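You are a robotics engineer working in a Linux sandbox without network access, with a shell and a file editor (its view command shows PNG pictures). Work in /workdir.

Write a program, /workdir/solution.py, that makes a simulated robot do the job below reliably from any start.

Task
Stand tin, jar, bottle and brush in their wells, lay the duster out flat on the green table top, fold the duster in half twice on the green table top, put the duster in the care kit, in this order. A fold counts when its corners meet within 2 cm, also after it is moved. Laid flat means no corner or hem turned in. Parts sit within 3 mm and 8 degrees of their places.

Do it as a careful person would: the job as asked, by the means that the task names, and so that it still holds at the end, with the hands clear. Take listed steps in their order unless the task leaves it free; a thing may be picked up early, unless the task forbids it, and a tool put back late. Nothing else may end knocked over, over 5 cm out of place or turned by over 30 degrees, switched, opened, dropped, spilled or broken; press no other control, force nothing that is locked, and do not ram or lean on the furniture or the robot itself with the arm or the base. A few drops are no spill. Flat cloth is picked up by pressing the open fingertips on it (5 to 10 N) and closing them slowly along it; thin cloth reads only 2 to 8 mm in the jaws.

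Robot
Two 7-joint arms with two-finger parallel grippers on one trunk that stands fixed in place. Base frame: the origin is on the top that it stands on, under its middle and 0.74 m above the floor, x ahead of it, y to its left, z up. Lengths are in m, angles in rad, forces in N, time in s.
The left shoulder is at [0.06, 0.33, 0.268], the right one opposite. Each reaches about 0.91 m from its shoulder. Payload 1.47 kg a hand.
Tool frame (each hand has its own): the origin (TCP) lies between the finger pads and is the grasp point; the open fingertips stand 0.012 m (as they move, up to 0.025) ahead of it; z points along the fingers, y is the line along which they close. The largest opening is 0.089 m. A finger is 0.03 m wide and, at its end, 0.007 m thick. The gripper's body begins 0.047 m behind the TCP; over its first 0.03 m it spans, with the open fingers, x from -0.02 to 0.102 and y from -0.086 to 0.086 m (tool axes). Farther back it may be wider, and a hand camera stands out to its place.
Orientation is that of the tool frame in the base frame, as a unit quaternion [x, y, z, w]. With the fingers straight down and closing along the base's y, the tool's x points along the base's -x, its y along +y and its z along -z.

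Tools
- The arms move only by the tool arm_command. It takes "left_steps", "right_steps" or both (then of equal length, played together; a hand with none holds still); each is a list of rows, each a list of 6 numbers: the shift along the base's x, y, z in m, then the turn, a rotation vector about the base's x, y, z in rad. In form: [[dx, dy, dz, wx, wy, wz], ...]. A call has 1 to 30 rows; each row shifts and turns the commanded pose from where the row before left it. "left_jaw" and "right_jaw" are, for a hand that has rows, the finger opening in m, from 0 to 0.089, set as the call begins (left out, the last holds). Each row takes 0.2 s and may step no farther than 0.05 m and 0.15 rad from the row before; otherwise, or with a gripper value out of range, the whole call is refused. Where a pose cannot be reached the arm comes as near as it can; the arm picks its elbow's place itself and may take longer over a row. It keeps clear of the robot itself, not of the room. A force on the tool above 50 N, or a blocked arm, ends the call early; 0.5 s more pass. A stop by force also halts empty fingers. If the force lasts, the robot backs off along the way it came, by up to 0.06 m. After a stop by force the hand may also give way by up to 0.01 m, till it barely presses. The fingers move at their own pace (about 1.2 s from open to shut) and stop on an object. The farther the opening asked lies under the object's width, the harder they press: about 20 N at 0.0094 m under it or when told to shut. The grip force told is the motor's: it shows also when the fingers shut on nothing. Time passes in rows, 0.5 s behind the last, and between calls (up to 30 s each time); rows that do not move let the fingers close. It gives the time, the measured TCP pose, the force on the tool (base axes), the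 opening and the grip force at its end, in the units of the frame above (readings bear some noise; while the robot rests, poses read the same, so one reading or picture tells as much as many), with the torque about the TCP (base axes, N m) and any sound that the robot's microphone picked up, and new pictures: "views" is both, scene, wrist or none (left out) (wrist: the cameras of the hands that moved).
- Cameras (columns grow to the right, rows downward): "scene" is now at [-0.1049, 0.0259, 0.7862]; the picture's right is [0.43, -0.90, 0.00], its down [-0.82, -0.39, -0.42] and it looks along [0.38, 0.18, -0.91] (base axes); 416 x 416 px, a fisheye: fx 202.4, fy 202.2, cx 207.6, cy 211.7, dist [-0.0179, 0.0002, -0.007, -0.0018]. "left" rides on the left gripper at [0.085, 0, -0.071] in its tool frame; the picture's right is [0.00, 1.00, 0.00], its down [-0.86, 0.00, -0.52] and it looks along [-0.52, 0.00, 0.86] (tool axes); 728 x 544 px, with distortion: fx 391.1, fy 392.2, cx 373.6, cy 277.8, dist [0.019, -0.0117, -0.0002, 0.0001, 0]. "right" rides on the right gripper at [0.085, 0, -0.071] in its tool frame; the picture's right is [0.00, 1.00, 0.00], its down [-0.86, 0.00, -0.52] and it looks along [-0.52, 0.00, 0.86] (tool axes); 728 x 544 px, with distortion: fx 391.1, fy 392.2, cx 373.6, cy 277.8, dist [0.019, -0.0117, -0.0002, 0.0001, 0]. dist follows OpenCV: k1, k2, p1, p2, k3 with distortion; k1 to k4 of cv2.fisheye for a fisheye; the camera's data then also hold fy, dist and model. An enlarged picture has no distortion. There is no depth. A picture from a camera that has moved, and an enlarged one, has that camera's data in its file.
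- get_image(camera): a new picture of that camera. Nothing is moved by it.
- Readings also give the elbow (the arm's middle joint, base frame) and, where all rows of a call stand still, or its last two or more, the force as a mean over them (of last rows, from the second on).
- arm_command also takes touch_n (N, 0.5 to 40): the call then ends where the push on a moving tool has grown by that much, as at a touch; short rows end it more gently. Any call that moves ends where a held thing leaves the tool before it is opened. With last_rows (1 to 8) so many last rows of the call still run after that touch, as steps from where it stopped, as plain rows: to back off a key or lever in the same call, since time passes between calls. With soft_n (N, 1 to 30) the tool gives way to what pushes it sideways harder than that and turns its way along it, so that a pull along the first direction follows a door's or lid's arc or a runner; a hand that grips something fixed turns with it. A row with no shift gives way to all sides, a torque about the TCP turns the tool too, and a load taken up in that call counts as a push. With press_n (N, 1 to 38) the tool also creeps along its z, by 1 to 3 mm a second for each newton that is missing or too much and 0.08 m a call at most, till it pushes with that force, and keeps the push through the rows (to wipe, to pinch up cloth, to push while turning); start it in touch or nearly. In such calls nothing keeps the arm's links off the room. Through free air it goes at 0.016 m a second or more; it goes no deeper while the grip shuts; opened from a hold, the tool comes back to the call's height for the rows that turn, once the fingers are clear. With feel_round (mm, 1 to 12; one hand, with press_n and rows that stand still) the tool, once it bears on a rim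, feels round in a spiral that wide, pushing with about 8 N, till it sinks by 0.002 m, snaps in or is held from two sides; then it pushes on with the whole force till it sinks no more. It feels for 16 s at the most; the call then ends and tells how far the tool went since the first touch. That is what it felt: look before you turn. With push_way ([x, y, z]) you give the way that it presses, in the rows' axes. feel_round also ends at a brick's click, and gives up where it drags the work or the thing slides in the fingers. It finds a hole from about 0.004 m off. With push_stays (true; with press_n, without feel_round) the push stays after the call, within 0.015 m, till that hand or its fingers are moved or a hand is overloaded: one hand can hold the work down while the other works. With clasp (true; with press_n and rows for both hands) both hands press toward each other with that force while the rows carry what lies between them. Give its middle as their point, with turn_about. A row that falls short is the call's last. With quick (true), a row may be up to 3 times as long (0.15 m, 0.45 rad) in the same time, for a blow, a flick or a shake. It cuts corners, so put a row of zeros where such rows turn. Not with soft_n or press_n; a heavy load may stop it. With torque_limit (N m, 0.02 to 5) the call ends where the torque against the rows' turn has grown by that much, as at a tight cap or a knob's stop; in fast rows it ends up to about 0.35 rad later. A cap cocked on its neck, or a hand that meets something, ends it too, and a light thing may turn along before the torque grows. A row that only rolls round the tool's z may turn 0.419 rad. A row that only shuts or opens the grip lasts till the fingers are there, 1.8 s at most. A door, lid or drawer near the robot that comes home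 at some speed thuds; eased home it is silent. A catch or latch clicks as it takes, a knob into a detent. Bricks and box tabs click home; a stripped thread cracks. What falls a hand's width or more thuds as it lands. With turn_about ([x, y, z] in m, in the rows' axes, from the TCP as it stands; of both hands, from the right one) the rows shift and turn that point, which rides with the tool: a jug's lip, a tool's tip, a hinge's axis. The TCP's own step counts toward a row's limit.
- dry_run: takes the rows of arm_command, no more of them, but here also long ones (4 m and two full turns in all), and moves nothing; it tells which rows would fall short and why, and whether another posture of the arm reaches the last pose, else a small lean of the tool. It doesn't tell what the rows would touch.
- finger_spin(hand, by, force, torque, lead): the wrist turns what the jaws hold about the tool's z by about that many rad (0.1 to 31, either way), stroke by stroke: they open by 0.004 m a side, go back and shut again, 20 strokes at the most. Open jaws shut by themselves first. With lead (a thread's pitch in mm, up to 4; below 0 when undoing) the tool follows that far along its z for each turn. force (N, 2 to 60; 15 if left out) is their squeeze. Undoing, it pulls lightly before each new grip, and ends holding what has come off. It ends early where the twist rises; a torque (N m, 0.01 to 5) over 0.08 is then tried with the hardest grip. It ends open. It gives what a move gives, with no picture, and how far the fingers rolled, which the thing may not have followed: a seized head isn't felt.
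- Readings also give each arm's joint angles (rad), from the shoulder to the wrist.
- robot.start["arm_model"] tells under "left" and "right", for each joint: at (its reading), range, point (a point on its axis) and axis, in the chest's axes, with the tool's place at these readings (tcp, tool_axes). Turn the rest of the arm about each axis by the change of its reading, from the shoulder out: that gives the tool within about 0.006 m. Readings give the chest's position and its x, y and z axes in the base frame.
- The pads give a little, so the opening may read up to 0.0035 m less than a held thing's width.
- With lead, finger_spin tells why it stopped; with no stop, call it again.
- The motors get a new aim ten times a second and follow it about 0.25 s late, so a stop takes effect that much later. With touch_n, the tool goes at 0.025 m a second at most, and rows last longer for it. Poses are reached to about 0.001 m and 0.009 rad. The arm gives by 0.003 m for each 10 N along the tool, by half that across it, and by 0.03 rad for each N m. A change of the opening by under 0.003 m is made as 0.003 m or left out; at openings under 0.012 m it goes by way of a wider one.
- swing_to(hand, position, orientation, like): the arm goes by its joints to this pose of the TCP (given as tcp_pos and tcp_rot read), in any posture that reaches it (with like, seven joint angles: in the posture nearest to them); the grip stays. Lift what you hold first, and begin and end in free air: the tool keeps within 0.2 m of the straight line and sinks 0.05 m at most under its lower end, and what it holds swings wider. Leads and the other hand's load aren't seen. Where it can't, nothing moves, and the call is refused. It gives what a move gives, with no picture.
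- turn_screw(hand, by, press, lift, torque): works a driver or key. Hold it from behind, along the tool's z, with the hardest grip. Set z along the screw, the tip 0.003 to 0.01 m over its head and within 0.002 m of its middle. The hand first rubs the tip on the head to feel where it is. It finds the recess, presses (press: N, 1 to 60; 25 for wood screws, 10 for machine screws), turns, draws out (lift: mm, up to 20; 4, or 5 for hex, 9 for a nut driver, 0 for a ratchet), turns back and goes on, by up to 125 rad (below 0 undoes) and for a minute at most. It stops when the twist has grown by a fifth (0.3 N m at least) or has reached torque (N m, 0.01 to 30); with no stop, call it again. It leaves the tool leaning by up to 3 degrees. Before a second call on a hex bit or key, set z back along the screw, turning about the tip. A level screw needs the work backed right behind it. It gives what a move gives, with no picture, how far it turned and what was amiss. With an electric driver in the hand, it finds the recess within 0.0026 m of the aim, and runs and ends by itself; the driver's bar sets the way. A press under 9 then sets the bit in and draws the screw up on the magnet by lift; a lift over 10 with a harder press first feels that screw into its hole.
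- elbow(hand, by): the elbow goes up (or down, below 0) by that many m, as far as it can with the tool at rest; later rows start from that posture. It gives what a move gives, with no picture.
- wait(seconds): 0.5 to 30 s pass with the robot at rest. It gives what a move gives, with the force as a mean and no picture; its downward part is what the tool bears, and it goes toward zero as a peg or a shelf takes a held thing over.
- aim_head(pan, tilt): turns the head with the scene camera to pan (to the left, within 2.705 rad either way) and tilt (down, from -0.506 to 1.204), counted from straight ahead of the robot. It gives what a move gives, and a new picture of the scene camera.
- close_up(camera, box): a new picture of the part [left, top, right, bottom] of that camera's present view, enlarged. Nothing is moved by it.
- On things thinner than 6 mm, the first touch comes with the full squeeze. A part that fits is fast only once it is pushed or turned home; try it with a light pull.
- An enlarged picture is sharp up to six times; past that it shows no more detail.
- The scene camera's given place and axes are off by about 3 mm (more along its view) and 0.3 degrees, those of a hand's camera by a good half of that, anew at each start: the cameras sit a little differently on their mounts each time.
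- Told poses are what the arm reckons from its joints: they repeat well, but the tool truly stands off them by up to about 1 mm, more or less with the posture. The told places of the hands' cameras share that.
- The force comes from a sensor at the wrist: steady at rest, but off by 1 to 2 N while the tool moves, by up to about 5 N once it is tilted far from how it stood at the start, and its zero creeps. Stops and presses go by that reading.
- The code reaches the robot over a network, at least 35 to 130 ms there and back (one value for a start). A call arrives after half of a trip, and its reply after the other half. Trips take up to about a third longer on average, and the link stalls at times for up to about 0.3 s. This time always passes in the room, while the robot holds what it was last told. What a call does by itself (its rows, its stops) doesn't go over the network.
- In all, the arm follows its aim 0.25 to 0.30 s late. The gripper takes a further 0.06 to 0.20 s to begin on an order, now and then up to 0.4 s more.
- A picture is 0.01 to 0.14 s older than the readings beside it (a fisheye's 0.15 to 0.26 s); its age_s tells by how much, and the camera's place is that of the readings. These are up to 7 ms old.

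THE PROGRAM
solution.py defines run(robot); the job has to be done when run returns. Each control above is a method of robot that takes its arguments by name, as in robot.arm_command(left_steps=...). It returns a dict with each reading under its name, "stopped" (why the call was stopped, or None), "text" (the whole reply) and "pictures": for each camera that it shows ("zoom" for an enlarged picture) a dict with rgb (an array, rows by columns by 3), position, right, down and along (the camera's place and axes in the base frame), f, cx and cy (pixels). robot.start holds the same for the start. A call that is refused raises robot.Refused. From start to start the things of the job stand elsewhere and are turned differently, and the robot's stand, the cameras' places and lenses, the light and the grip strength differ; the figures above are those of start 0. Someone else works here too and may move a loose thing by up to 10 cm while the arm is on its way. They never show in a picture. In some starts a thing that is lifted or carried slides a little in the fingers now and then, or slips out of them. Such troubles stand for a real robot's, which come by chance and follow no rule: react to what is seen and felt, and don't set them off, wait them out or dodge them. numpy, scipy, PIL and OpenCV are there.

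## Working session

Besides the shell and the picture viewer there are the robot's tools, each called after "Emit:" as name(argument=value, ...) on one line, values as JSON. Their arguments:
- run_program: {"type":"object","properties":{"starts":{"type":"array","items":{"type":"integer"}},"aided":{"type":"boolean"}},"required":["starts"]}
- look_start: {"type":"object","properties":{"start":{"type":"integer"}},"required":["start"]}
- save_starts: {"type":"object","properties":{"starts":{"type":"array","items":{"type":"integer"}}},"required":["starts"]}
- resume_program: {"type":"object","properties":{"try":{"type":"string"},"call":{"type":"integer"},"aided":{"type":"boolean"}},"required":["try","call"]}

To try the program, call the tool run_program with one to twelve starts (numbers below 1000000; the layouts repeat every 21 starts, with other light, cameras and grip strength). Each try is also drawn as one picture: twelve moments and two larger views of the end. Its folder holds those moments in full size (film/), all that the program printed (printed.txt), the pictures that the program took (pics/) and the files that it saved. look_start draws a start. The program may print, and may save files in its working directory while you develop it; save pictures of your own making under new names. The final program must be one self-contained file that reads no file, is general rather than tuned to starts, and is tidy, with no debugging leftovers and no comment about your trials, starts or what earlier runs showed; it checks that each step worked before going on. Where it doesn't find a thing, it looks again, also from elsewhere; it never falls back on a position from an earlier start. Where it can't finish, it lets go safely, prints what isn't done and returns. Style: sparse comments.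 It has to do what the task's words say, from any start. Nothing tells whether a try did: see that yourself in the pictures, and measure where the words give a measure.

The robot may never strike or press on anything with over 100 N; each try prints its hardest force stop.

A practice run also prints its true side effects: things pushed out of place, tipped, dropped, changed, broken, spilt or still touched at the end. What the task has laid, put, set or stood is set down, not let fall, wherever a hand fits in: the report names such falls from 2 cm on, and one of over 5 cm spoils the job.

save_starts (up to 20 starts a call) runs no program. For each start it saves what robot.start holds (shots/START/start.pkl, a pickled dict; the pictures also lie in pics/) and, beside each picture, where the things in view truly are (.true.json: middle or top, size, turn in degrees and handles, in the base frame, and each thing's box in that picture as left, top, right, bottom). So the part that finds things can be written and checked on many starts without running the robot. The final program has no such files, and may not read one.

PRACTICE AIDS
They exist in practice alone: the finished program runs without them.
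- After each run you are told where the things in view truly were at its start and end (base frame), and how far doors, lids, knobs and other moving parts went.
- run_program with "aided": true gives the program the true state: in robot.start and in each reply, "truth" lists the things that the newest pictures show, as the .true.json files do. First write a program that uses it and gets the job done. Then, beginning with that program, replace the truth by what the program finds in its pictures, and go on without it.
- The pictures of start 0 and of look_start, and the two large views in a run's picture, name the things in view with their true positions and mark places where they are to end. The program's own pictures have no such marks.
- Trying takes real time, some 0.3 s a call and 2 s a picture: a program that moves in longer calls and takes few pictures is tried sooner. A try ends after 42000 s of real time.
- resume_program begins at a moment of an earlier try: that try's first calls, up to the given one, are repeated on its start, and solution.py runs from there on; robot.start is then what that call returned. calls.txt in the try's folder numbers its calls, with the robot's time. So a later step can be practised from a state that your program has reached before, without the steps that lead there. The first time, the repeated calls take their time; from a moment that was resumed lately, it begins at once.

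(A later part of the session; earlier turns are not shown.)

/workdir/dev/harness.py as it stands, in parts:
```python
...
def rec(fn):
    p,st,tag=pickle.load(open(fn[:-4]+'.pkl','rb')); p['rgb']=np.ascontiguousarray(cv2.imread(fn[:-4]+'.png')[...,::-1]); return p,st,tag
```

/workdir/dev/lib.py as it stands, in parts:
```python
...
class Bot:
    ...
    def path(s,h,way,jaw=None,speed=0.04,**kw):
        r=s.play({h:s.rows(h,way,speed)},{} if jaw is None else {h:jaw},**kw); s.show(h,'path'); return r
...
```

```bash
cd /workdir; ls; ls src dev runs viz | head -120; cat src/10_head.py
```

```text
dev
pics
runs
shots
solution.py
src
start0
viz
dev:
__pycache__
body.py
geo.py
harness.py
kin.py
kitmeas.py
lib.py
mont.py

runs:
003_start0
004_start0
005_start0
006_start0
007_start0
008_start1
008_start10
008_start13
008_start14
008_start17
008_start19
008_start20
008_start29
008_start3
008_start4
008_start7
008_start9

src:
10_head.py
20_arm.py
30_rig.py

viz:
lefts.png
m.png
rights.png
scenes0.png
scenes1.png
"""Pack a leather care kit: four things into their wells, then the duster laid flat, folded twice and put in."""
import itertools

import cv2
import numpy as np
from scipy import ndimage
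from scipy.optimize import least_squares
from scipy.spatial.distance import cdist
from scipy.spatial.transform import Rotation

HANDS = ("left", "right")
UP = np.array([0.0, 0.0, 1.0])
STILL = [0.0] * 6


class Retry(Exception):
    """A step went wrong in a way that a new look may mend."""


class GiveUp(Exception):
    """The job cannot be finished."""


def other(hand):
    return "right" if hand == "left" else "left"


def wrap(angle):
    return (angle + np.pi) % (2 * np.pi) - np.pi


def norm(v):
    return float(np.linalg.norm(v))


def unit(v):
    return np.asarray(v, float) / (np.linalg.norm(v, axis=-1, keepdims=True) + 1e-12)


def heading(angle):
    return np.array([np.cos(angle), np.sin(angle)])


def angle_of(v):
    return float(np.arctan2(v[1], v[0]))


def perp(v):
    v = np.asarray(v)
    return np.stack([-v[..., 1], v[..., 0]], -1)


def cross2(a, b):
    return a[..., 0] * b[..., 1] - a[..., 1] * b[..., 0]


def at(xy, z):
    xy = np.asarray(xy, float)[..., :2]
    return np.concatenate([xy, np.broadcast_to(z, xy.shape[:-1])[..., None]], -1)


def turned(rotvec):
    return cv2.Rodrigues(np.asarray(rotvec, float))[0]


def rotvec_of(R):
    return Rotation.from_matrix(R).as_rotvec()


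def placed(points, pose):
    """Points of a thing's own frame, for the thing at pose (x, y, yaw)."""
    points = np.array(points, float)
    points[..., :2] = points[..., :1] * heading(pose[2]) + points[..., 1:2] * perp(heading(pose[2])) + pose[:2]
    return points


def local(points, pose):
    d = np.asarray(points, float)[..., :2] - pose[:2]
    return np.stack([d @ heading(pose[2]), d @ perp(heading(pose[2]))], -1)


def down(yaw, pitch=0.0):
    """Fingers down, the camera's side toward yaw; pitch tips the fingers toward that side."""
    return turned(yaw * UP) @ turned([0, -pitch, 0]) @ np.diag([1.0, -1.0, -1.0])


def tip_length(opening):
    return np.sqrt(0.055 ** 2 - (opening / 2 - 0.009) ** 2) - 0.03
```

```bash
cd /workdir; cat src/20_arm.py src/30_rig.py; cat dev/harness.py dev/geo.py dev/mont.py
```

```text
# ---------------------------------------------------------------- arms and clearance

def beads(*bars):
    """Spheres (x, y, z, radius) along bars given as (start, end, radius, count)."""
    return np.vstack([np.c_[np.linspace(a, b, n), np.full(n, r)] for a, b, r, n in bars])


def hand_spheres(p, R, opening):
    w, tip = opening / 2, tip_length(opening)
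    bars = [((0.045, 0, -0.095), (0.075, 0, -0.078), 0.01, 3), ((0.086, 0, -0.066), (0.086, 0, -0.066), 0.021, 1),
            ((0, -0.02, -0.105), (0, 0.02, -0.105), 0.04, 2)]
    for s in (-1, 1):
        bars += [((-0.011, s * (w + 0.003), tip - 0.004), (0.011, s * (w + 0.003), tip - 0.004), 0.004, 4),
                 ((-0.008, s * (w + 0.006), tip - 0.02), (0.008, s * (w + 0.006), tip - 0.02), 0.008, 2),
                 ((0, s * (w + 0.012), tip - 0.04), (0, s * (w + 0.024), tip - 0.064), 0.015, 3),
                 ((0, s * (w / 2 + 0.044), -0.068), (0, s * 0.045, -0.09), 0.018, 2)]
    s = beads(*bars)
    s[:, :3] = s[:, :3] @ R.T + p
    return s


TRUNK = beads(((0, 0, 0.03), (0, 0, 0.09), 0.05, 3), ((0.04, 0, 0.12), (0.04, 0, 0.12), 0.035, 1),
              ((-0.005, 0, 0.13), (-0.11, 0, 0.76), 0.028, 18))


def gap(a, b):
    return float((cdist(a[:, :3], b[:, :3]) - a[:, 3:] - b[:, 3]).min()) if len(a) and len(b) else 1.0


class Arm:
    def __init__(self, model, chest):
        self.q0, self.limits = np.array(model["at"]), np.array(model["range"])
        self.points, self.axes = np.array(model["point"]) + chest, unit(model["axis"])
        self.tcp = np.array(model["tcp"]) + chest
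        self.tool = Rotation.from_matrix(np.array(model["tool_axes"]).T).as_matrix()
        self.shoulder = self.points[1]
        self.side = np.sign(self.shoulder[1])

    def fk(self, q):
        R, t, P, A = np.eye(3), np.zeros(3), np.empty((7, 3)), np.empty((7, 3))
        for i in range(7):
            P[i], A[i] = R @ self.points[i] + t, R @ self.axes[i]
            R = R @ turned(self.axes[i] * (q[i] - self.q0[i]))
            t = P[i] - R @ self.points[i]
        return R @ self.tcp + t, R @ self.tool, P, A

    def bearing(self, p):
        return angle_of(np.asarray(p)[:2] - self.shoulder[:2])

    def reach(self, p):
        return norm(np.asarray(p)[:2] - self.shoulder[:2])

    def converge(self, q, p, R, swivel=None, rounds=6):
        """Least joint motion from q to the pose; with swivel, the elbow leans that far toward the trunk."""
        for _ in range(rounds):
            p0, R0, P, A = self.fk(q)
            J = np.vstack([np.cross(A, p0 - P).T, 0.3 * A.T])
            e = np.r_[p - p0, 0.3 * cv2.Rodrigues(R @ R0.T)[0].ravel()]
            if swivel is not None:
                ahead = unit(P[5] - P[1])
                normal = turned(self.side * swivel * ahead) @ unit(np.cross(UP, ahead))
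                J = np.vstack([J, 0.3 * (np.cross(A, P[3] - P) @ normal) * (np.arange(7) < 3)])
                e = np.r_[e, -0.2 * normal @ (P[3] - P[1])]
            if norm(e) < 3e-4:
                return q
            dq = J.T @ np.linalg.solve(J @ J.T + 1e-5 * np.eye(len(e)), e)
            q = q + dq * min(1.0, 0.4 / np.abs(dq).max())
        return None

    def posture(self, p, R, swivel):
        """Elbow-up joint angles for a pose, or None."""
        wrist = p - 0.247 * R[:, 2]
        far = np.clip(self.reach(wrist) / 0.65, 0, 1)
        q = np.array([-self.side * self.bearing(wrist), 1.6 * far ** 2 - 0.7, 0.0, 2.9 - 1.7 * far, 0.0, 1.0, 0.0])
        q[6] = rotvec_of(self.fk(q)[1].T @ R)[2] * np.sign(self.axes[6] @ self.tool[:, 2])
        q = self.converge(q, p, R, swivel, 30)
        if q is None:
            return None
        q = np.r_[wrap(q[:3]), q[3], wrap(q[4]), q[5], wrap(q[6])]
        flipped = np.r_[wrap(q[0] + np.pi), -q[1], wrap(q[2] + np.pi), q[3:]]
        return min((q, flipped), key=lambda v: abs(v[0]) + abs(v[2]))

    def slack(self, q):
        return float(min((q - self.limits[:, 0]).min(), (self.limits[:, 1] - q).min(), q[3] - 0.5))

    def spheres(self, q, opening):
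        """Spheres of the upper arm, of the forearm and of the hand."""
        p, R, P, A = self.fk(q)
        S, E, W = P[1], P[3], P[5]
        up, fore = unit(P[2] - S), A[4] * np.sign(A[4] @ (W - E))
        s, e, bend = -0.095 * self.side * A[1], 0.095 * self.side * A[3], W - 0.26 * fore
        upper = beads((at(S, 0.04), S, 0.048, 6), (S + s, S + s + 0.11 * up, 0.046, 3),
                      (S + 0.13 * up, E, 0.048, 4), (E + e / 2, E + e, 0.046, 2))
        lower = beads((bend + e, bend, 0.045, 3), (W - 0.2 * fore, W, 0.044, 5),
                      (P[6] - 0.09 * R[:, 2], P[6] + 0.02 * R[:, 2], 0.041, 4))
        return upper, lower, hand_spheres(p, R, opening)


def line(start, *stops, step=0.04, turn=0.13):
    """Poses along straight legs, without the start."""
    poses, (p0, R0) = [], start
    for p, R in stops:
        w = rotvec_of(R @ R0.T)
        n = int(max(1, np.ceil(norm(p - p0) / step), np.ceil(norm(w) / turn)))
        poses += [(p0 + (p - p0) * k / n, turned(w * k / n) @ R0) for k in range(1, n + 1)]
        p0, R0 = p, R
    return poses


KIT_HALF, KIT_TOP = np.array([0.1525, 0.102]), 0.03
TRAY, TRAY_HALF, TRAY_FLOOR = np.array([0.0505, 0.0]), 0.093, 0.005
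INSERT, INSERT_HALF, INSERT_TOP = np.array([-0.099, 0.0]), np.array([0.0475, 0.096]), 0.024


class Rig:
    """The robot, with what is known of the room and moves that keep clear of it."""

    def __init__(self, robot):
        self.robot, self.state = robot, dict(robot.start)
        chest = np.array(self.state["chest position"])
        self.arms = {h: Arm(self.state["arm_model"][h], chest) for h in HANDS}
        self.table = None
        self.kit = None
        self.things = {}

    def call(self, name, **arguments):
        reply = getattr(self.robot, name)(**arguments)
        self.state.update(reply)
        return reply

    def pose(self, hand):
        return np.array(self.state[hand + "_tcp_pos"]), Rotation.from_quat(self.state[hand + "_tcp_rot"]).as_matrix()

    def joints(self, hand):
        return np.array(self.state[hand + "_joint angles"])

    def opening(self, hand):
        return self.state[hand + "_opening"]

    def force(self, hand):
        return np.array(self.state[hand + "_contact_force"])

    def ground(self, s):
        """Height of what lies under each sphere."""
        if self.kit is None:
            return np.zeros(len(s))
        where, r = local(s, self.kit), s[:, 3:]
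        height = np.where((np.abs(where) < KIT_HALF + r).all(1), KIT_TOP, 0.0)
        height[(np.abs(where - TRAY) < TRAY_HALF - r).all(1)] = TRAY_FLOOR
        height[(np.abs(where - INSERT) < INSERT_HALF - r).all(1)] = INSERT_TOP
        return height

    def room(self, hand, q, opening, partner=None, ignore=None):
        """Spare clearance of a posture, below zero where it is too near to anything."""
        arm = self.arms[hand]
        upper, lower, tool = arm.spheres(q, opening)
        if partner is None:
            partner = self.body(other(hand))
        moving = np.vstack([upper[5:], lower, tool])
        things = [s for name, s in self.things.items() if name != ignore]
        return min((arm.slack(q) - 0.04) / 10,
                   self.table[3] - 0.005 - (moving[:, 1] + moving[:, 3]).max(),
                   gap(moving, TRUNK) - 0.015, gap(moving, partner) - 0.015,
                   gap(np.vstack([lower[-4:], tool]), upper[:9]) - 0.008,
                   gap(tool, np.vstack(things)) - 0.004 if things else 1.0,
                   (tool[:, 2] - tool[:, 3] * 0.9 - self.ground(tool)).min() + 0.002,
                   (lower[:, 2] - lower[:, 3]).min() - 0.05)

    def body(self, hand, q=None, opening=None):
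        return np.vstack(self.arms[hand].spheres(self.joints(hand) if q is None else q,
                                                 self.opening(hand) if opening is None else opening))

    def trace(self, hand, q, poses, opening, partner=None, ignore=None):
        """The postures along a path, or None if one is out of reach or too near to something."""
        partner = self.body(other(hand)) if partner is None else partner
        floor, postures = min(0.0, self.room(hand, q, opening, partner, ignore) - 0.001), []
        for p, R in poses:
            q = self.arms[hand].converge(q, p, R)
            if q is None or self.room(hand, q, opening, partner, ignore) < floor:
                return None
            postures.append(q)
        return postures

    def postures(self, hand, p, R, opening, partner=None, ignore=None):
        for swivel in (0.3, 0.55, 0.0, 0.8, -0.3) if hand == "left" else (0.0, -0.35, 0.35, -0.7, 0.7):
            q = self.arms[hand].posture(p, R, swivel)
            if q is None:
                return
            if self.room(hand, q, opening, partner, ignore) >= 0:
                yield q

    def glide(self, paths, jaws=None, **options):
        """Follow poses with one hand or both; a shorter path waits at its end."""
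        rows, count = {}, max(len(path) for path in paths.values())
        for hand, path in paths.items():
            chain = [self.pose(hand)] + path
            rows[hand] = [np.r_[b[0] - a[0], rotvec_of(b[1] @ a[1].T)].tolist() for a, b in zip(chain, chain[1:])]
            rows[hand] += [STILL] * (count - len(path))
        for first in range(0, count, 30):
            arguments = {hand + "_steps": r[first:first + 30] for hand, r in rows.items()}
            arguments.update({hand + "_jaw": float(w) for hand, w in (jaws or {}).items() if first == 0})
            reply = self.call("arm_command", **arguments, **options)
            if reply["stopped"]:
                break
        return reply

    def move(self, hand, p, R=None, step=0.04, jaw=None, **options):
        start = self.pose(hand)
        path = line(start, (np.asarray(p, float), start[1] if R is None else R), step=step)
        return self.glide({hand: path}, None if jaw is None else {hand: jaw}, **options)

    def set_jaws(self, jaws, rows=1, **options):
        arguments = {hand + "_steps": [STILL] * rows for hand in jaws}
        return self.call("arm_command", **arguments, **{hand + "_jaw": float(w) for hand, w in jaws.items()}, **options)

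    def arrived(self, hand, p, R, within=0.006):
        now = self.pose(hand)
        return norm(now[0] - p) < within and norm(rotvec_of(now[1] @ R.T)) < 0.06

    def overhead(self, hand, p, R, height):
        start = self.pose(hand)
        top = max(height, min(start[0][2], p[2]))
        stops = [(at(start[0], top), start[1])] * bool(start[0][2] < top - 0.005)
        stops += [(at(p, top), R)] * bool(p[2] < top - 0.005)
        return line(start, *stops, (p, R))

    def travel(self, hand, p, R, jaw=None, suits=lambda q: True, posture=None, height=0.14):
        """Take an empty hand to a pose, in a posture that suits what is to follow. False if there is no way."""
        p, opening = np.asarray(p, float), self.opening(hand) if jaw is None else jaw
        jaws = None if jaw is None else {hand: jaw}
        if norm(self.pose(hand)[0][:2] - p[:2]) < 0.03:
            height = 0.0
        path = self.overhead(hand, p, R, height)
        postures = self.trace(hand, self.joints(hand), path, opening)
        if postures and self.room(hand, postures[-1], opening) >= 0 and suits(postures[-1]):
            self.glide({hand: path}, jaws)
            if self.arrived(hand, p, R) and suits(self.joints(hand)):
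                return True
        for level in (0.17, 0.24, 0.32):
            top = (at(p, max(p[2], level)), R)
            descent = line(top, (p, R))
            goals = self.postures(hand, *top, opening)
            if posture is not None:
                goals = itertools.chain((self.trace(hand, posture, line((p, R), top), opening) or [])[-1:], goals)
            for q in goals:
                postures = self.trace(hand, q, descent, opening)
                if postures and suits(postures[-1]) and self.swing(hand, q, *top, level):
                    self.move(hand, p, R, jaw=jaw)
                    if self.arrived(hand, p, R):
                        return True
        return False

    def swing(self, hand, goal, p, R, level):
        start, opening, partner = self.pose(hand), self.opening(hand), self.body(other(hand))
        rise = line(start, (at(start[0], max(start[0][2], level)), start[1]))
        postures = self.trace(hand, self.joints(hand), rise, opening)
        if not postures:
            return False
        q, arm = postures[-1], self.arms[hand]
        floor = min(0.0, self.room(hand, q, opening) - 0.002)
        for t in np.linspace(0, 1, 14):
            between = q + t * (goal - q)
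            if self.room(hand, between, opening, partner) < floor or arm.fk(between)[0][2] < 0.13:
                return False
        if start[0][2] < level - 0.005:
            self.glide({hand: rise})
        try:
            self.call("swing_to", hand=hand, position=p.tolist(), like=goal.tolist(),
                      orientation=Rotation.from_matrix(R).as_quat().tolist())
        except self.robot.Refused:
            return False
        return self.arrived(hand, p, R)


"""Loads the program from src/ and wraps the robot to log and record."""
import glob, pickle, time, sys, os
import numpy as np, cv2
np.set_printoptions(precision=4, suppress=True, linewidth=170)
def source():
    return ''.join(open(f).read() for f in sorted(glob.glob('/workdir/src/*.py')))
def load(ns):
    src=source()
    path=os.path.abspath('prog.py') if '/runs/' in os.getcwd() else '/tmp/prog.py'
    open(path,'w').write(src)
    exec(compile(src,path,'exec'),ns)
class Spy:
    def __init__(s,robot,start=None):
        s.robot=robot; s.Refused=robot.Refused; s.start=dict(robot.start); s.n=0; s.t0=time.time(); s.tag=''; s.truth=s.start.get('truth'); s.last=s.start; s.k=0
        if 'arm_model' not in s.start:
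            s.start['arm_model']=pickle.load(open('/workdir/shots/0/start.pkl','rb'))['arm_model']
        os.makedirs('rec',exist_ok=True)
    def __getattr__(s,name):
        def f(**kw):
            try: r=getattr(s.robot,name)(**kw)
            except s.Refused as e:
                print('   REFUSED',name,str(e)[:200]); raise
            s.n+=1; s.last={**s.last,**r}
            if r.get('truth'): s.truth=r['truth']
            extra=[l for l in r['text'].split('\n') if not l.startswith(('clock','left_','right_','chest','head','hardest','stops so','left joints','right joints'))]
            hs=[h for h in('left','right') if h+'_steps' in kw or kw.get('hand')==h]
            opts={k:(round(v,4) if isinstance(v,float) else v) for k,v in kw.items() if k not in('left_steps','right_steps','like','position','orientation','hand','box')}
            msg=f"[{s.n} t={r.get('clock')} {time.time()-s.t0:.0f}s] {name} {opts}"
            for h in hs:
                if h+'_tcp_pos' in r: msg+=f" {h[0].upper()} n={len(kw.get(h+'_steps',[]))} p={r[h+'_tcp_pos']} F={r[h+'_contact_force']} o={r[h+'_opening']}/{r[h+'_finger_force']}"
            if extra and name not in('get_image','close_up'): msg+='\n      > '+' | '.join(extra).replace("the force on the tool changed by as much as was asked; the commanded pose now lies on the row's line, as far along as the tool got","touch")[:400]
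            for c,p in r.get('pictures',{}).items():
                s.k+=1; fn=f'rec/{s.n:03d}_{c}'
                cv2.imwrite(fn+'.png',p['rgb'][...,::-1])
                pickle.dump(({k:v for k,v in p.items() if k!='rgb'},{k:v for k,v in s.last.items() if k not in('pictures','text','arm_model')},s.tag),open(fn+'.pkl','wb'))
                for t in r.get('truth',[]):
                    if t['name']=='duster' and s.tag.startswith('cloth'): msg+=f"\n      cloth {t['own_corners']} open {t['lies_open']} top {t['top_z']} "+str({k:v for k,v in t.items() if k not in('own_corners','lies_open','top_z','name','corners','centre','box')})
            print(msg,flush=True); open('trace.txt','a').write(msg+'\n'+''.join(f"      q{h[0]} {r.get(h+'_joint angles')}\n" for h in hs))
            return r
        return f
    def thing(s,name):
        return next(t for t in s.truth if name in t['name'])
def rec(fn):
    p,st,tag=pickle.load(open(fn[:-4]+'.pkl','rb')); p['rgb']=np.ascontiguousarray(cv2.imread(fn[:-4]+'.png')[...,::-1]); return p,st,tag
import numpy as np, cv2, pickle, json
def rays(pic, uv):
    uv=np.asarray(uv,float).reshape(-1,1,2)
    K=np.array([[pic['f'],0,pic['cx']],[0,pic.get('fy',pic['f']),pic['cy']],[0,0,1]])
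    if pic.get('model')=='fisheye': n=cv2.fisheye.undistortPoints(uv,K,np.array(pic['dist']))
    else: n=cv2.undistortPoints(uv,K,np.array(pic.get('dist',np.zeros(5)),float))
    n=n.reshape(-1,2)
    return n[:,:1]*pic['right']+n[:,1:]*pic['down']+pic['along']
def on_plane(pic,uv,z):
    d=rays(pic,uv); p=np.asarray(pic['position'])
    return p+d*((z-p[2])/d[:,2])[:,None]
def project(pic,P):
    P=np.asarray(P,float).reshape(-1,3)-pic['position']
    c=P@np.array([pic['right'],pic['down'],pic['along']]).T
    x,y=c[:,0]/c[:,2],c[:,1]/c[:,2]
    k=pic.get('dist')
    if pic.get('model')=='fisheye':
        r=np.hypot(c[:,0],c[:,1])+1e-12; t=np.arctan2(r,c[:,2])
        td=t*(1+k[0]*t**2+k[1]*t**4+k[2]*t**6+k[3]*t**8)
        x,y=c[:,0]*td/r,c[:,1]*td/r
    elif k is not None:
        r2=x*x+y*y; s=1+k[0]*r2+k[1]*r2**2+k[4]*r2**3
        x,y=x*s+2*k[2]*x*y+k[3]*(r2+2*x*x), y*s+k[2]*(r2+2*y*y)+2*k[3]*x*y
    return np.c_[pic['f']*x+pic['cx'],pic.get('fy',pic['f'])*y+pic['cy']]
def topview(pic,z,box,res):
    x0,x1,y0,y1=box
    xs=np.arange(x1,x0,-res); ys=np.arange(y1,y0,-res)
    X,Y=np.meshgrid(xs,ys,indexing='ij')
    uv=project(pic,np.c_[X.ravel(),Y.ravel(),np.full(X.size,z)]).astype(np.float32).reshape(X.shape+(2,))
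    return cv2.remap(pic['rgb'],uv[...,0],uv[...,1],cv2.INTER_LINEAR)
import sys,cv2,numpy as np,glob
out=sys.argv[1]; cols=int(sys.argv[2]); w=int(sys.argv[3]); fs=sys.argv[4:]
h=int(w*544/728); ims=[]
for f in fs:
    im=cv2.imread(f); s=min(w/im.shape[1],h/im.shape[0]); im=cv2.resize(im,None,fx=s,fy=s,interpolation=cv2.INTER_AREA if s<1 else cv2.INTER_CUBIC)
    c=np.zeros((h,w,3),np.uint8); c[:im.shape[0],:im.shape[1]]=im[:h,:w]
    cv2.putText(c,'/'.join(f.split('/')[-2:])[-28:-4],(3,14),0,0.45,(255,255,0),1); ims.append(c)
while len(ims)%cols: ims.append(np.zeros_like(ims[0]))
cv2.imwrite(out,np.vstack([np.hstack(ims[i:i+cols]) for i in range(0,len(ims),cols)]))
```

```bash
cd /workdir; cat solution.py; ls runs/007_start0 runs/007_start0/rec runs/008_start1/rec; cat dev/kitmeas.py
```

```text
import sys; sys.path.insert(0,'/workdir/dev')
import harness; harness.load(globals())
def run(robot):
    robot=harness.Spy(robot); g=Rig(robot)
    t=robot.thing('green'); g.table=np.array([t['top'][0]-.34,t['top'][0]+.34,t['top'][1]-.4625,t['top'][1]+.4625])
    k=robot.thing('care kit'); kit=g.kit=np.array([*k['centre'][:2],np.radians(k['yaw'])])
    print(g.travel('left',[0.36,0.22,0.33],down(0.0,0.35)))
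    print(g.travel('right',[0.33,-0.2,0.42],down(0.0,0.05)))
    robot.tag='overview'; g.call('get_image',camera='right'); g.call('get_image',camera='left')
    print(g.travel('right',[0.33,-0.22,0.36],down(0.0,0.6))); g.call('get_image',camera='right')
    c=placed([-0.09,0],kit); b=g.arms['right'].bearing(c)
    robot.tag='kit'
    for dy,z in((0,0.19),(1.5,0.14),(0,0.12),(-1.5,0.14)):
        print(g.travel('right',at(c,z),down(b+dy))); g.call('get_image',camera='right')
    for name in('tin','jar','bottle','brush'):
        try: it=robot.thing(name)
        except StopIteration: continue
        p=np.array(it['centre'][:2]); h=it['size'][2]; wid=it['size'][0]
        yaw=g.arms['right'].bearing(p); r=g.arms['right'].reach(p); pitch=-0.55 if r<0.125 else -0.3 if r<0.23 else 0
        robot.tag='hover '+name
        print(name,g.travel('right',at(p,max(h+0.06,0.125)),down(yaw,pitch),jaw=wid+0.02)); g.call('get_image',camera='right')
runs/007_start0:
calls.txt
film
film.png
pics
printed.txt
prog.py
rec
solution.py
trace.txt

runs/007_start0/rec:
001_scene.pkl
001_scene.png
005_right.pkl
005_right.png
006_left.pkl
006_left.png
008_right.pkl
008_right.png
010_right.pkl
010_right.png
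012_right.pkl
012_right.png
014_right.pkl
014_right.png
016_right.pkl
016_right.png
019_right.pkl
019_right.png
023_right.pkl
023_right.png
025_right.pkl
025_right.png
029_right.pkl
029_right.png
031_right.pkl
031_right.png
034_right.pkl
034_right.png
038_right.pkl
038_right.png
040_right.pkl
040_right.png
045_right.pkl
045_right.png
047_right.pkl
047_right.png
050_right.pkl
050_right.png
054_right.pkl
054_right.png
056_right.pkl
056_right.png
061_right.pkl
061_right.png
063_right.pkl
063_right.png
066_right.pkl
066_right.png
070_right.pkl
070_right.png
072_right.pkl
072_right.png
077_right.pkl
077_right.png

runs/008_start1/rec:
004_right.pkl
004_right.png
005_left.pkl
005_left.png
007_right.pkl
007_right.png
009_right.pkl
009_right.png
011_right.pkl
011_right.png
013_right.pkl
013_right.png
015_right.pkl
015_right.png
017_right.pkl
017_right.png
019_right.pkl
019_right.png
021_right.pkl
021_right.png
023_right.pkl
023_right.png
import sys; sys.path.insert(0,'/workdir/dev')
from lib import *
def kitview(pic,c,yaw,z,res=0.0004):
    us=np.arange(-0.165,0.165,res); vs=np.arange(-0.115,0.115,res)
    U,V=np.meshgrid(us,vs)
    X=c[0]+U*np.cos(yaw)-V*np.sin(yaw); Y=c[1]+U*np.sin(yaw)+V*np.cos(yaw)
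    uv=project(pic,np.c_[X.ravel(),Y.ravel(),np.full(X.size,z)]).astype(np.float32).reshape(X.shape+(2,))
    im=cv2.remap(pic['rgb'],uv[...,0],uv[...,1],cv2.INTER_CUBIC)[...,::-1].copy()
    for u in np.arange(-0.16,0.161,0.01):
        x=int((u+0.165)/res); cv2.line(im,(x,0),(x,12 if round(u*100)%5==0 else 5),(0,0,255),1)
    for v in np.arange(-0.11,0.111,0.01):
        y=int((v+0.115)/res); cv2.line(im,(0,y),(12 if round(v*100)%5==0 else 5,y),(0,0,255),1)
    return im
if __name__=='__main__':
    out=[]
    for s,h in((2,'right'),(7,'right'),(20,'right'),(10,'left')):
        d=pickle.load(open(f'shots/{s}/start.pkl','rb')); t=json.load(open(f'shots/{s}/pics/000_scene.true.json'))['things'][0]
        out.append(kitview(d['pictures'][h],t['centre'],np.radians(t['yaw']),0.02))
    cv2.imwrite('viz/m.png',np.vstack([np.hstack(out[:2]),np.hstack(out[2:])]))
```

```bash
cd /workdir; python dev/mont.py viz/m.png 4 480 $(ls runs/008_start1/rec/*.png | head -12)
```

```text
(no output)
```

View /workdir/viz/m.png

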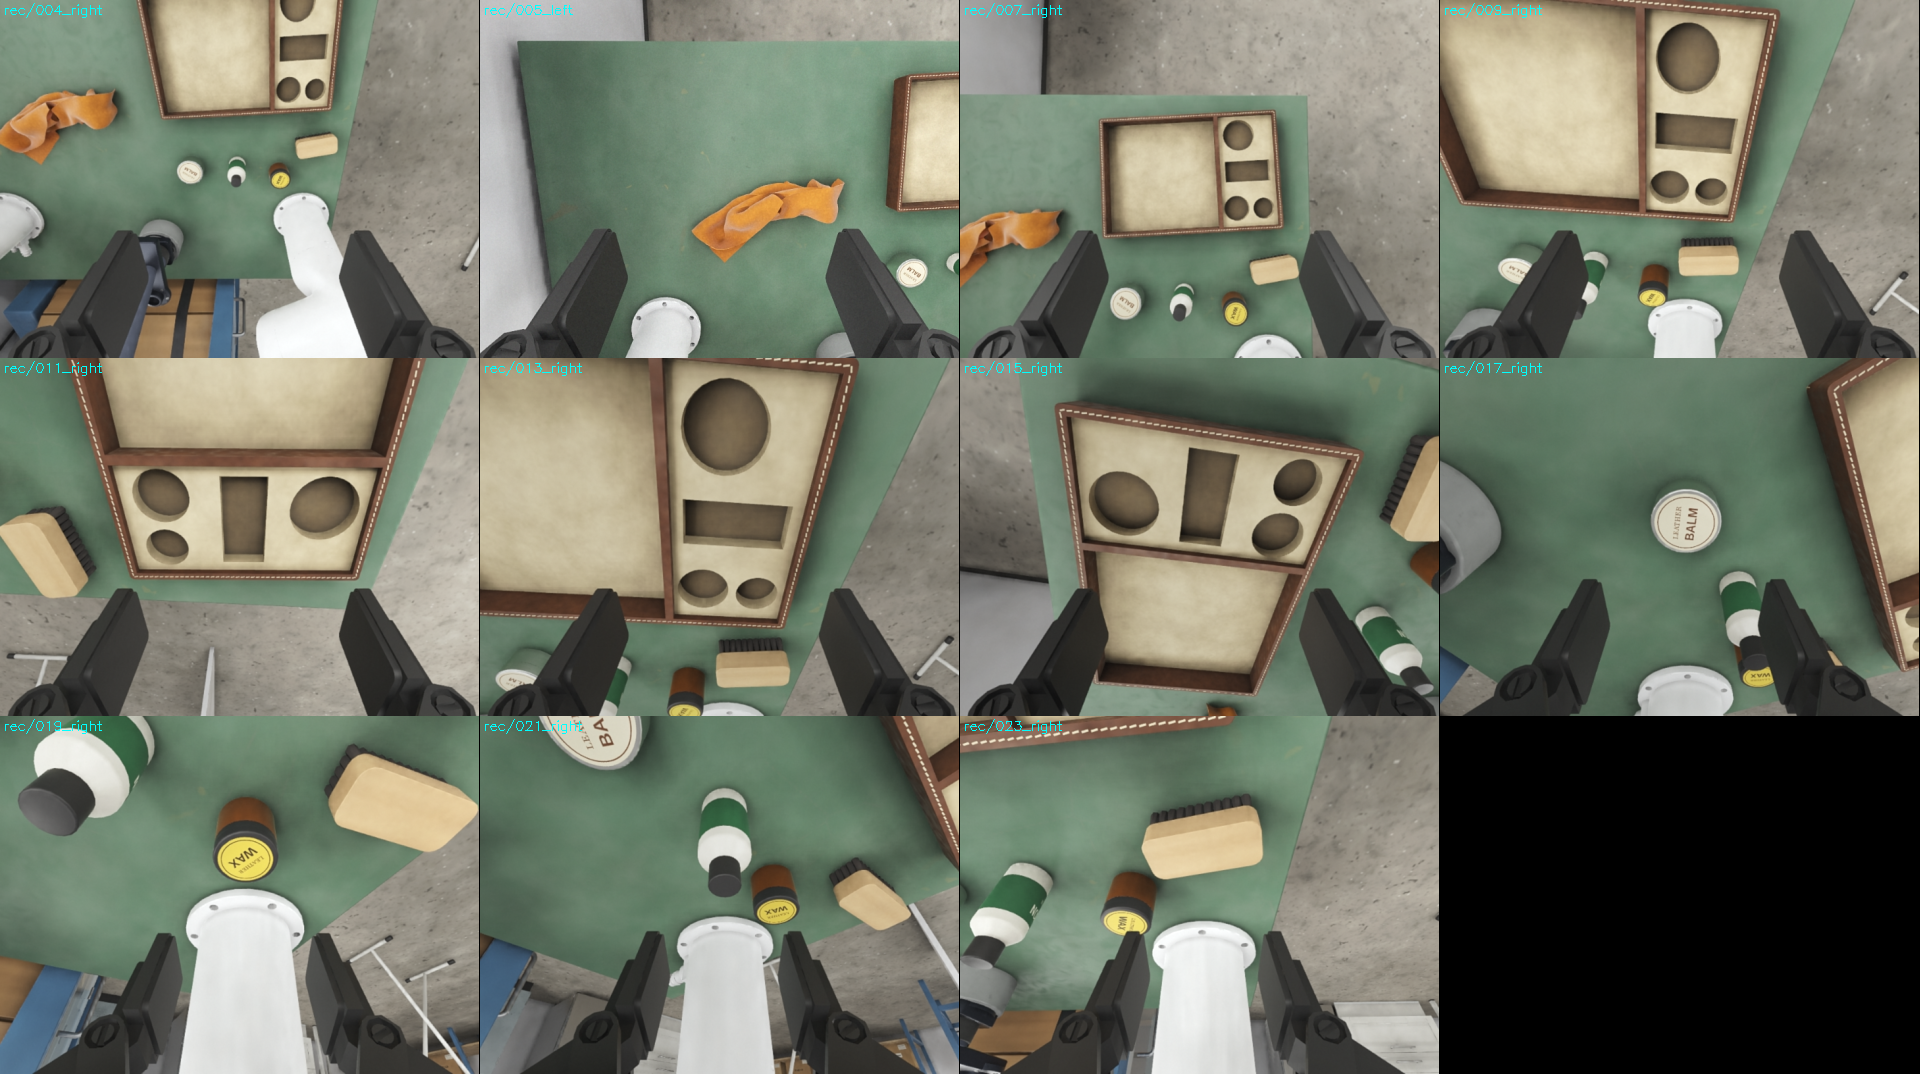

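```bash
cd /workdir; python - <<'E'
import sys,glob; sys.path.insert(0,'dev')
import harness
for f in sorted(glob.glob('runs/007_start0/rec/*.png')):
    p,st,tag=harness.rec(f); print(f[-13:],tag,st['right_tcp_pos'],st['right_opening'])
print({k:v for k,v in p.items() if k!='rgb'})
for t in st['truth']: print(t)
E
cd runs/007_start0/rec; python /workdir/dev/mont.py /workdir/viz/m.png 2 728 025_right.png 040_right.png 056_right.png 072_right.png
```

```text
001_scene.png  [0.4854, -0.3882, 0.2801] 0.0889
005_right.png overview [0.3606, -0.2004, 0.3302] 0.0889
/006_left.png overview [0.3606, -0.2004, 0.3302] 0.0889
008_right.png kit [0.4743, -0.3615, 0.1607] 0.0889
010_right.png kit [0.4757, -0.3621, 0.1202] 0.0889
012_right.png kit [0.4754, -0.3628, 0.0894] 0.0889
014_right.png kit [0.4744, -0.3606, 0.1204] 0.0889
016_right.png hover tin [0.2224, -0.0001, 0.0877] 0.0719
019_right.png held tin [0.2223, 0.001, 0.038] 0.0517
023_right.png above tin [0.5375, -0.3591, 0.088] 0.0517
025_right.png above tin [0.5385, -0.3585, 0.0685] 0.0517
029_right.png after tin [0.5379, -0.3594, 0.1406] 0.0576
031_right.png hover jar [0.2607, -0.3014, 0.1013] 0.0607
034_right.png held jar [0.2615, -0.3024, 0.0478] 0.0407
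038_right.png above jar [0.4101, -0.3489, 0.0977] 0.0407
040_right.png above jar [0.4095, -0.349, 0.0784] 0.0407
045_right.png after jar [0.4083, -0.3506, 0.1368] 0.0469
047_right.png hover bottle [0.3146, -0.1515, 0.1446] 0.0537
050_right.png held bottle [0.3159, -0.1522, 0.059] 0.0328
054_right.png above bottle [0.4084, -0.3962, 0.1092] 0.0328
056_right.png above bottle [0.4096, -0.3964, 0.0899] 0.0328
061_right.png after bottle [0.408, -0.3946, 0.1359] 0.04
063_right.png hover brush [0.2445, -0.1146, 0.0966] 0.0539
066_right.png held brush [0.2458, -0.1147, 0.0462] 0.0341
070_right.png above brush [0.4739, -0.3712, 0.096] 0.0341
072_right.png above brush [0.4744, -0.3714, 0.0771] 0.0341
077_right.png after brush [0.4754, -0.374, 0.1399] 0.04
{'position': array([ 0.4767, -0.2905,  0.2135]), 'right': array([ 0.9997, -0.022 ,  0.0065]), 'down': array([-0.0223, -0.8687,  0.4948]), 'along': array([-0.0052, -0.4948, -0.8689]), 'f': 391.1, 'cx': 373.6, 'cy': 277.8, 'fy': 392.2, 'dist': array([ 0.019 , -0.0117, -0.0002,  0.0001,  0.    ]), 'model': 'radial', 'age_s': 0.031}
{'name': 'care kit', 'centre': [0.482, -0.277, 0.015], 'size': [0.305, 0.204, 0.03], 'yaw': 87.0, 'tilt': 0, 'foot_top_z': [0.0, 0.03]}
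{'name': 'horsehair brush', 'centre': [0.475, -0.373, 0.036], 'size': [0.034, 0.075, 0.036], 'yaw': -1.0, 'tilt': 10, 'foot_top_z': [0.012, 0.06]}
{'name': 'balm tin', 'centre': [0.539, -0.368, 0.026], 'size': [0.052, 0.052, 0.028], 'yaw': 137.0, 'tilt': 0, 'foot_top_z': [0.012, 0.04]}
{'name': 'wax jar', 'centre': [0.414, -0.35, 0.033], 'size': [0.041, 0.041, 0.042], 'yaw': 6.0, 'tilt': 0, 'foot_top_z': [0.012, 0.054]}
{'name': 'lotion bottle', 'centre': [0.409, -0.396, 0.054], 'size': [0.034, 0.034, 0.084], 'yaw': 53.0, 'tilt': 0, 'foot_top_z': [0.012, 0.096]}
{'name': 'duster', 'centre': [0.33, 0.166, 0.022], 'corners': [[0.292, 0.268, 0.031], [0.224, 0.227, 0.001], [0.363, 0.05, 0.003], [0.375, 0.092, 0.001]], 'top_z': 0.087, 'own_corners': [[0.363, 0.05, 0.003], [0.333, 0.152, 0.001], [0.224, 0.227, 0.001], [0.368, 0.131, 0.039]], 'lies_open': 0.19}
{'name': 'green table top', 'top': [0.25, 0.012, 0.0], 'size': [0.68, 0.925], 'yaw': 0.0}
{'name': 'care kit', 'top': [0.485, -0.227, 0.005], 'size': [0.186, 0.186], 'yaw': 87.0}
```

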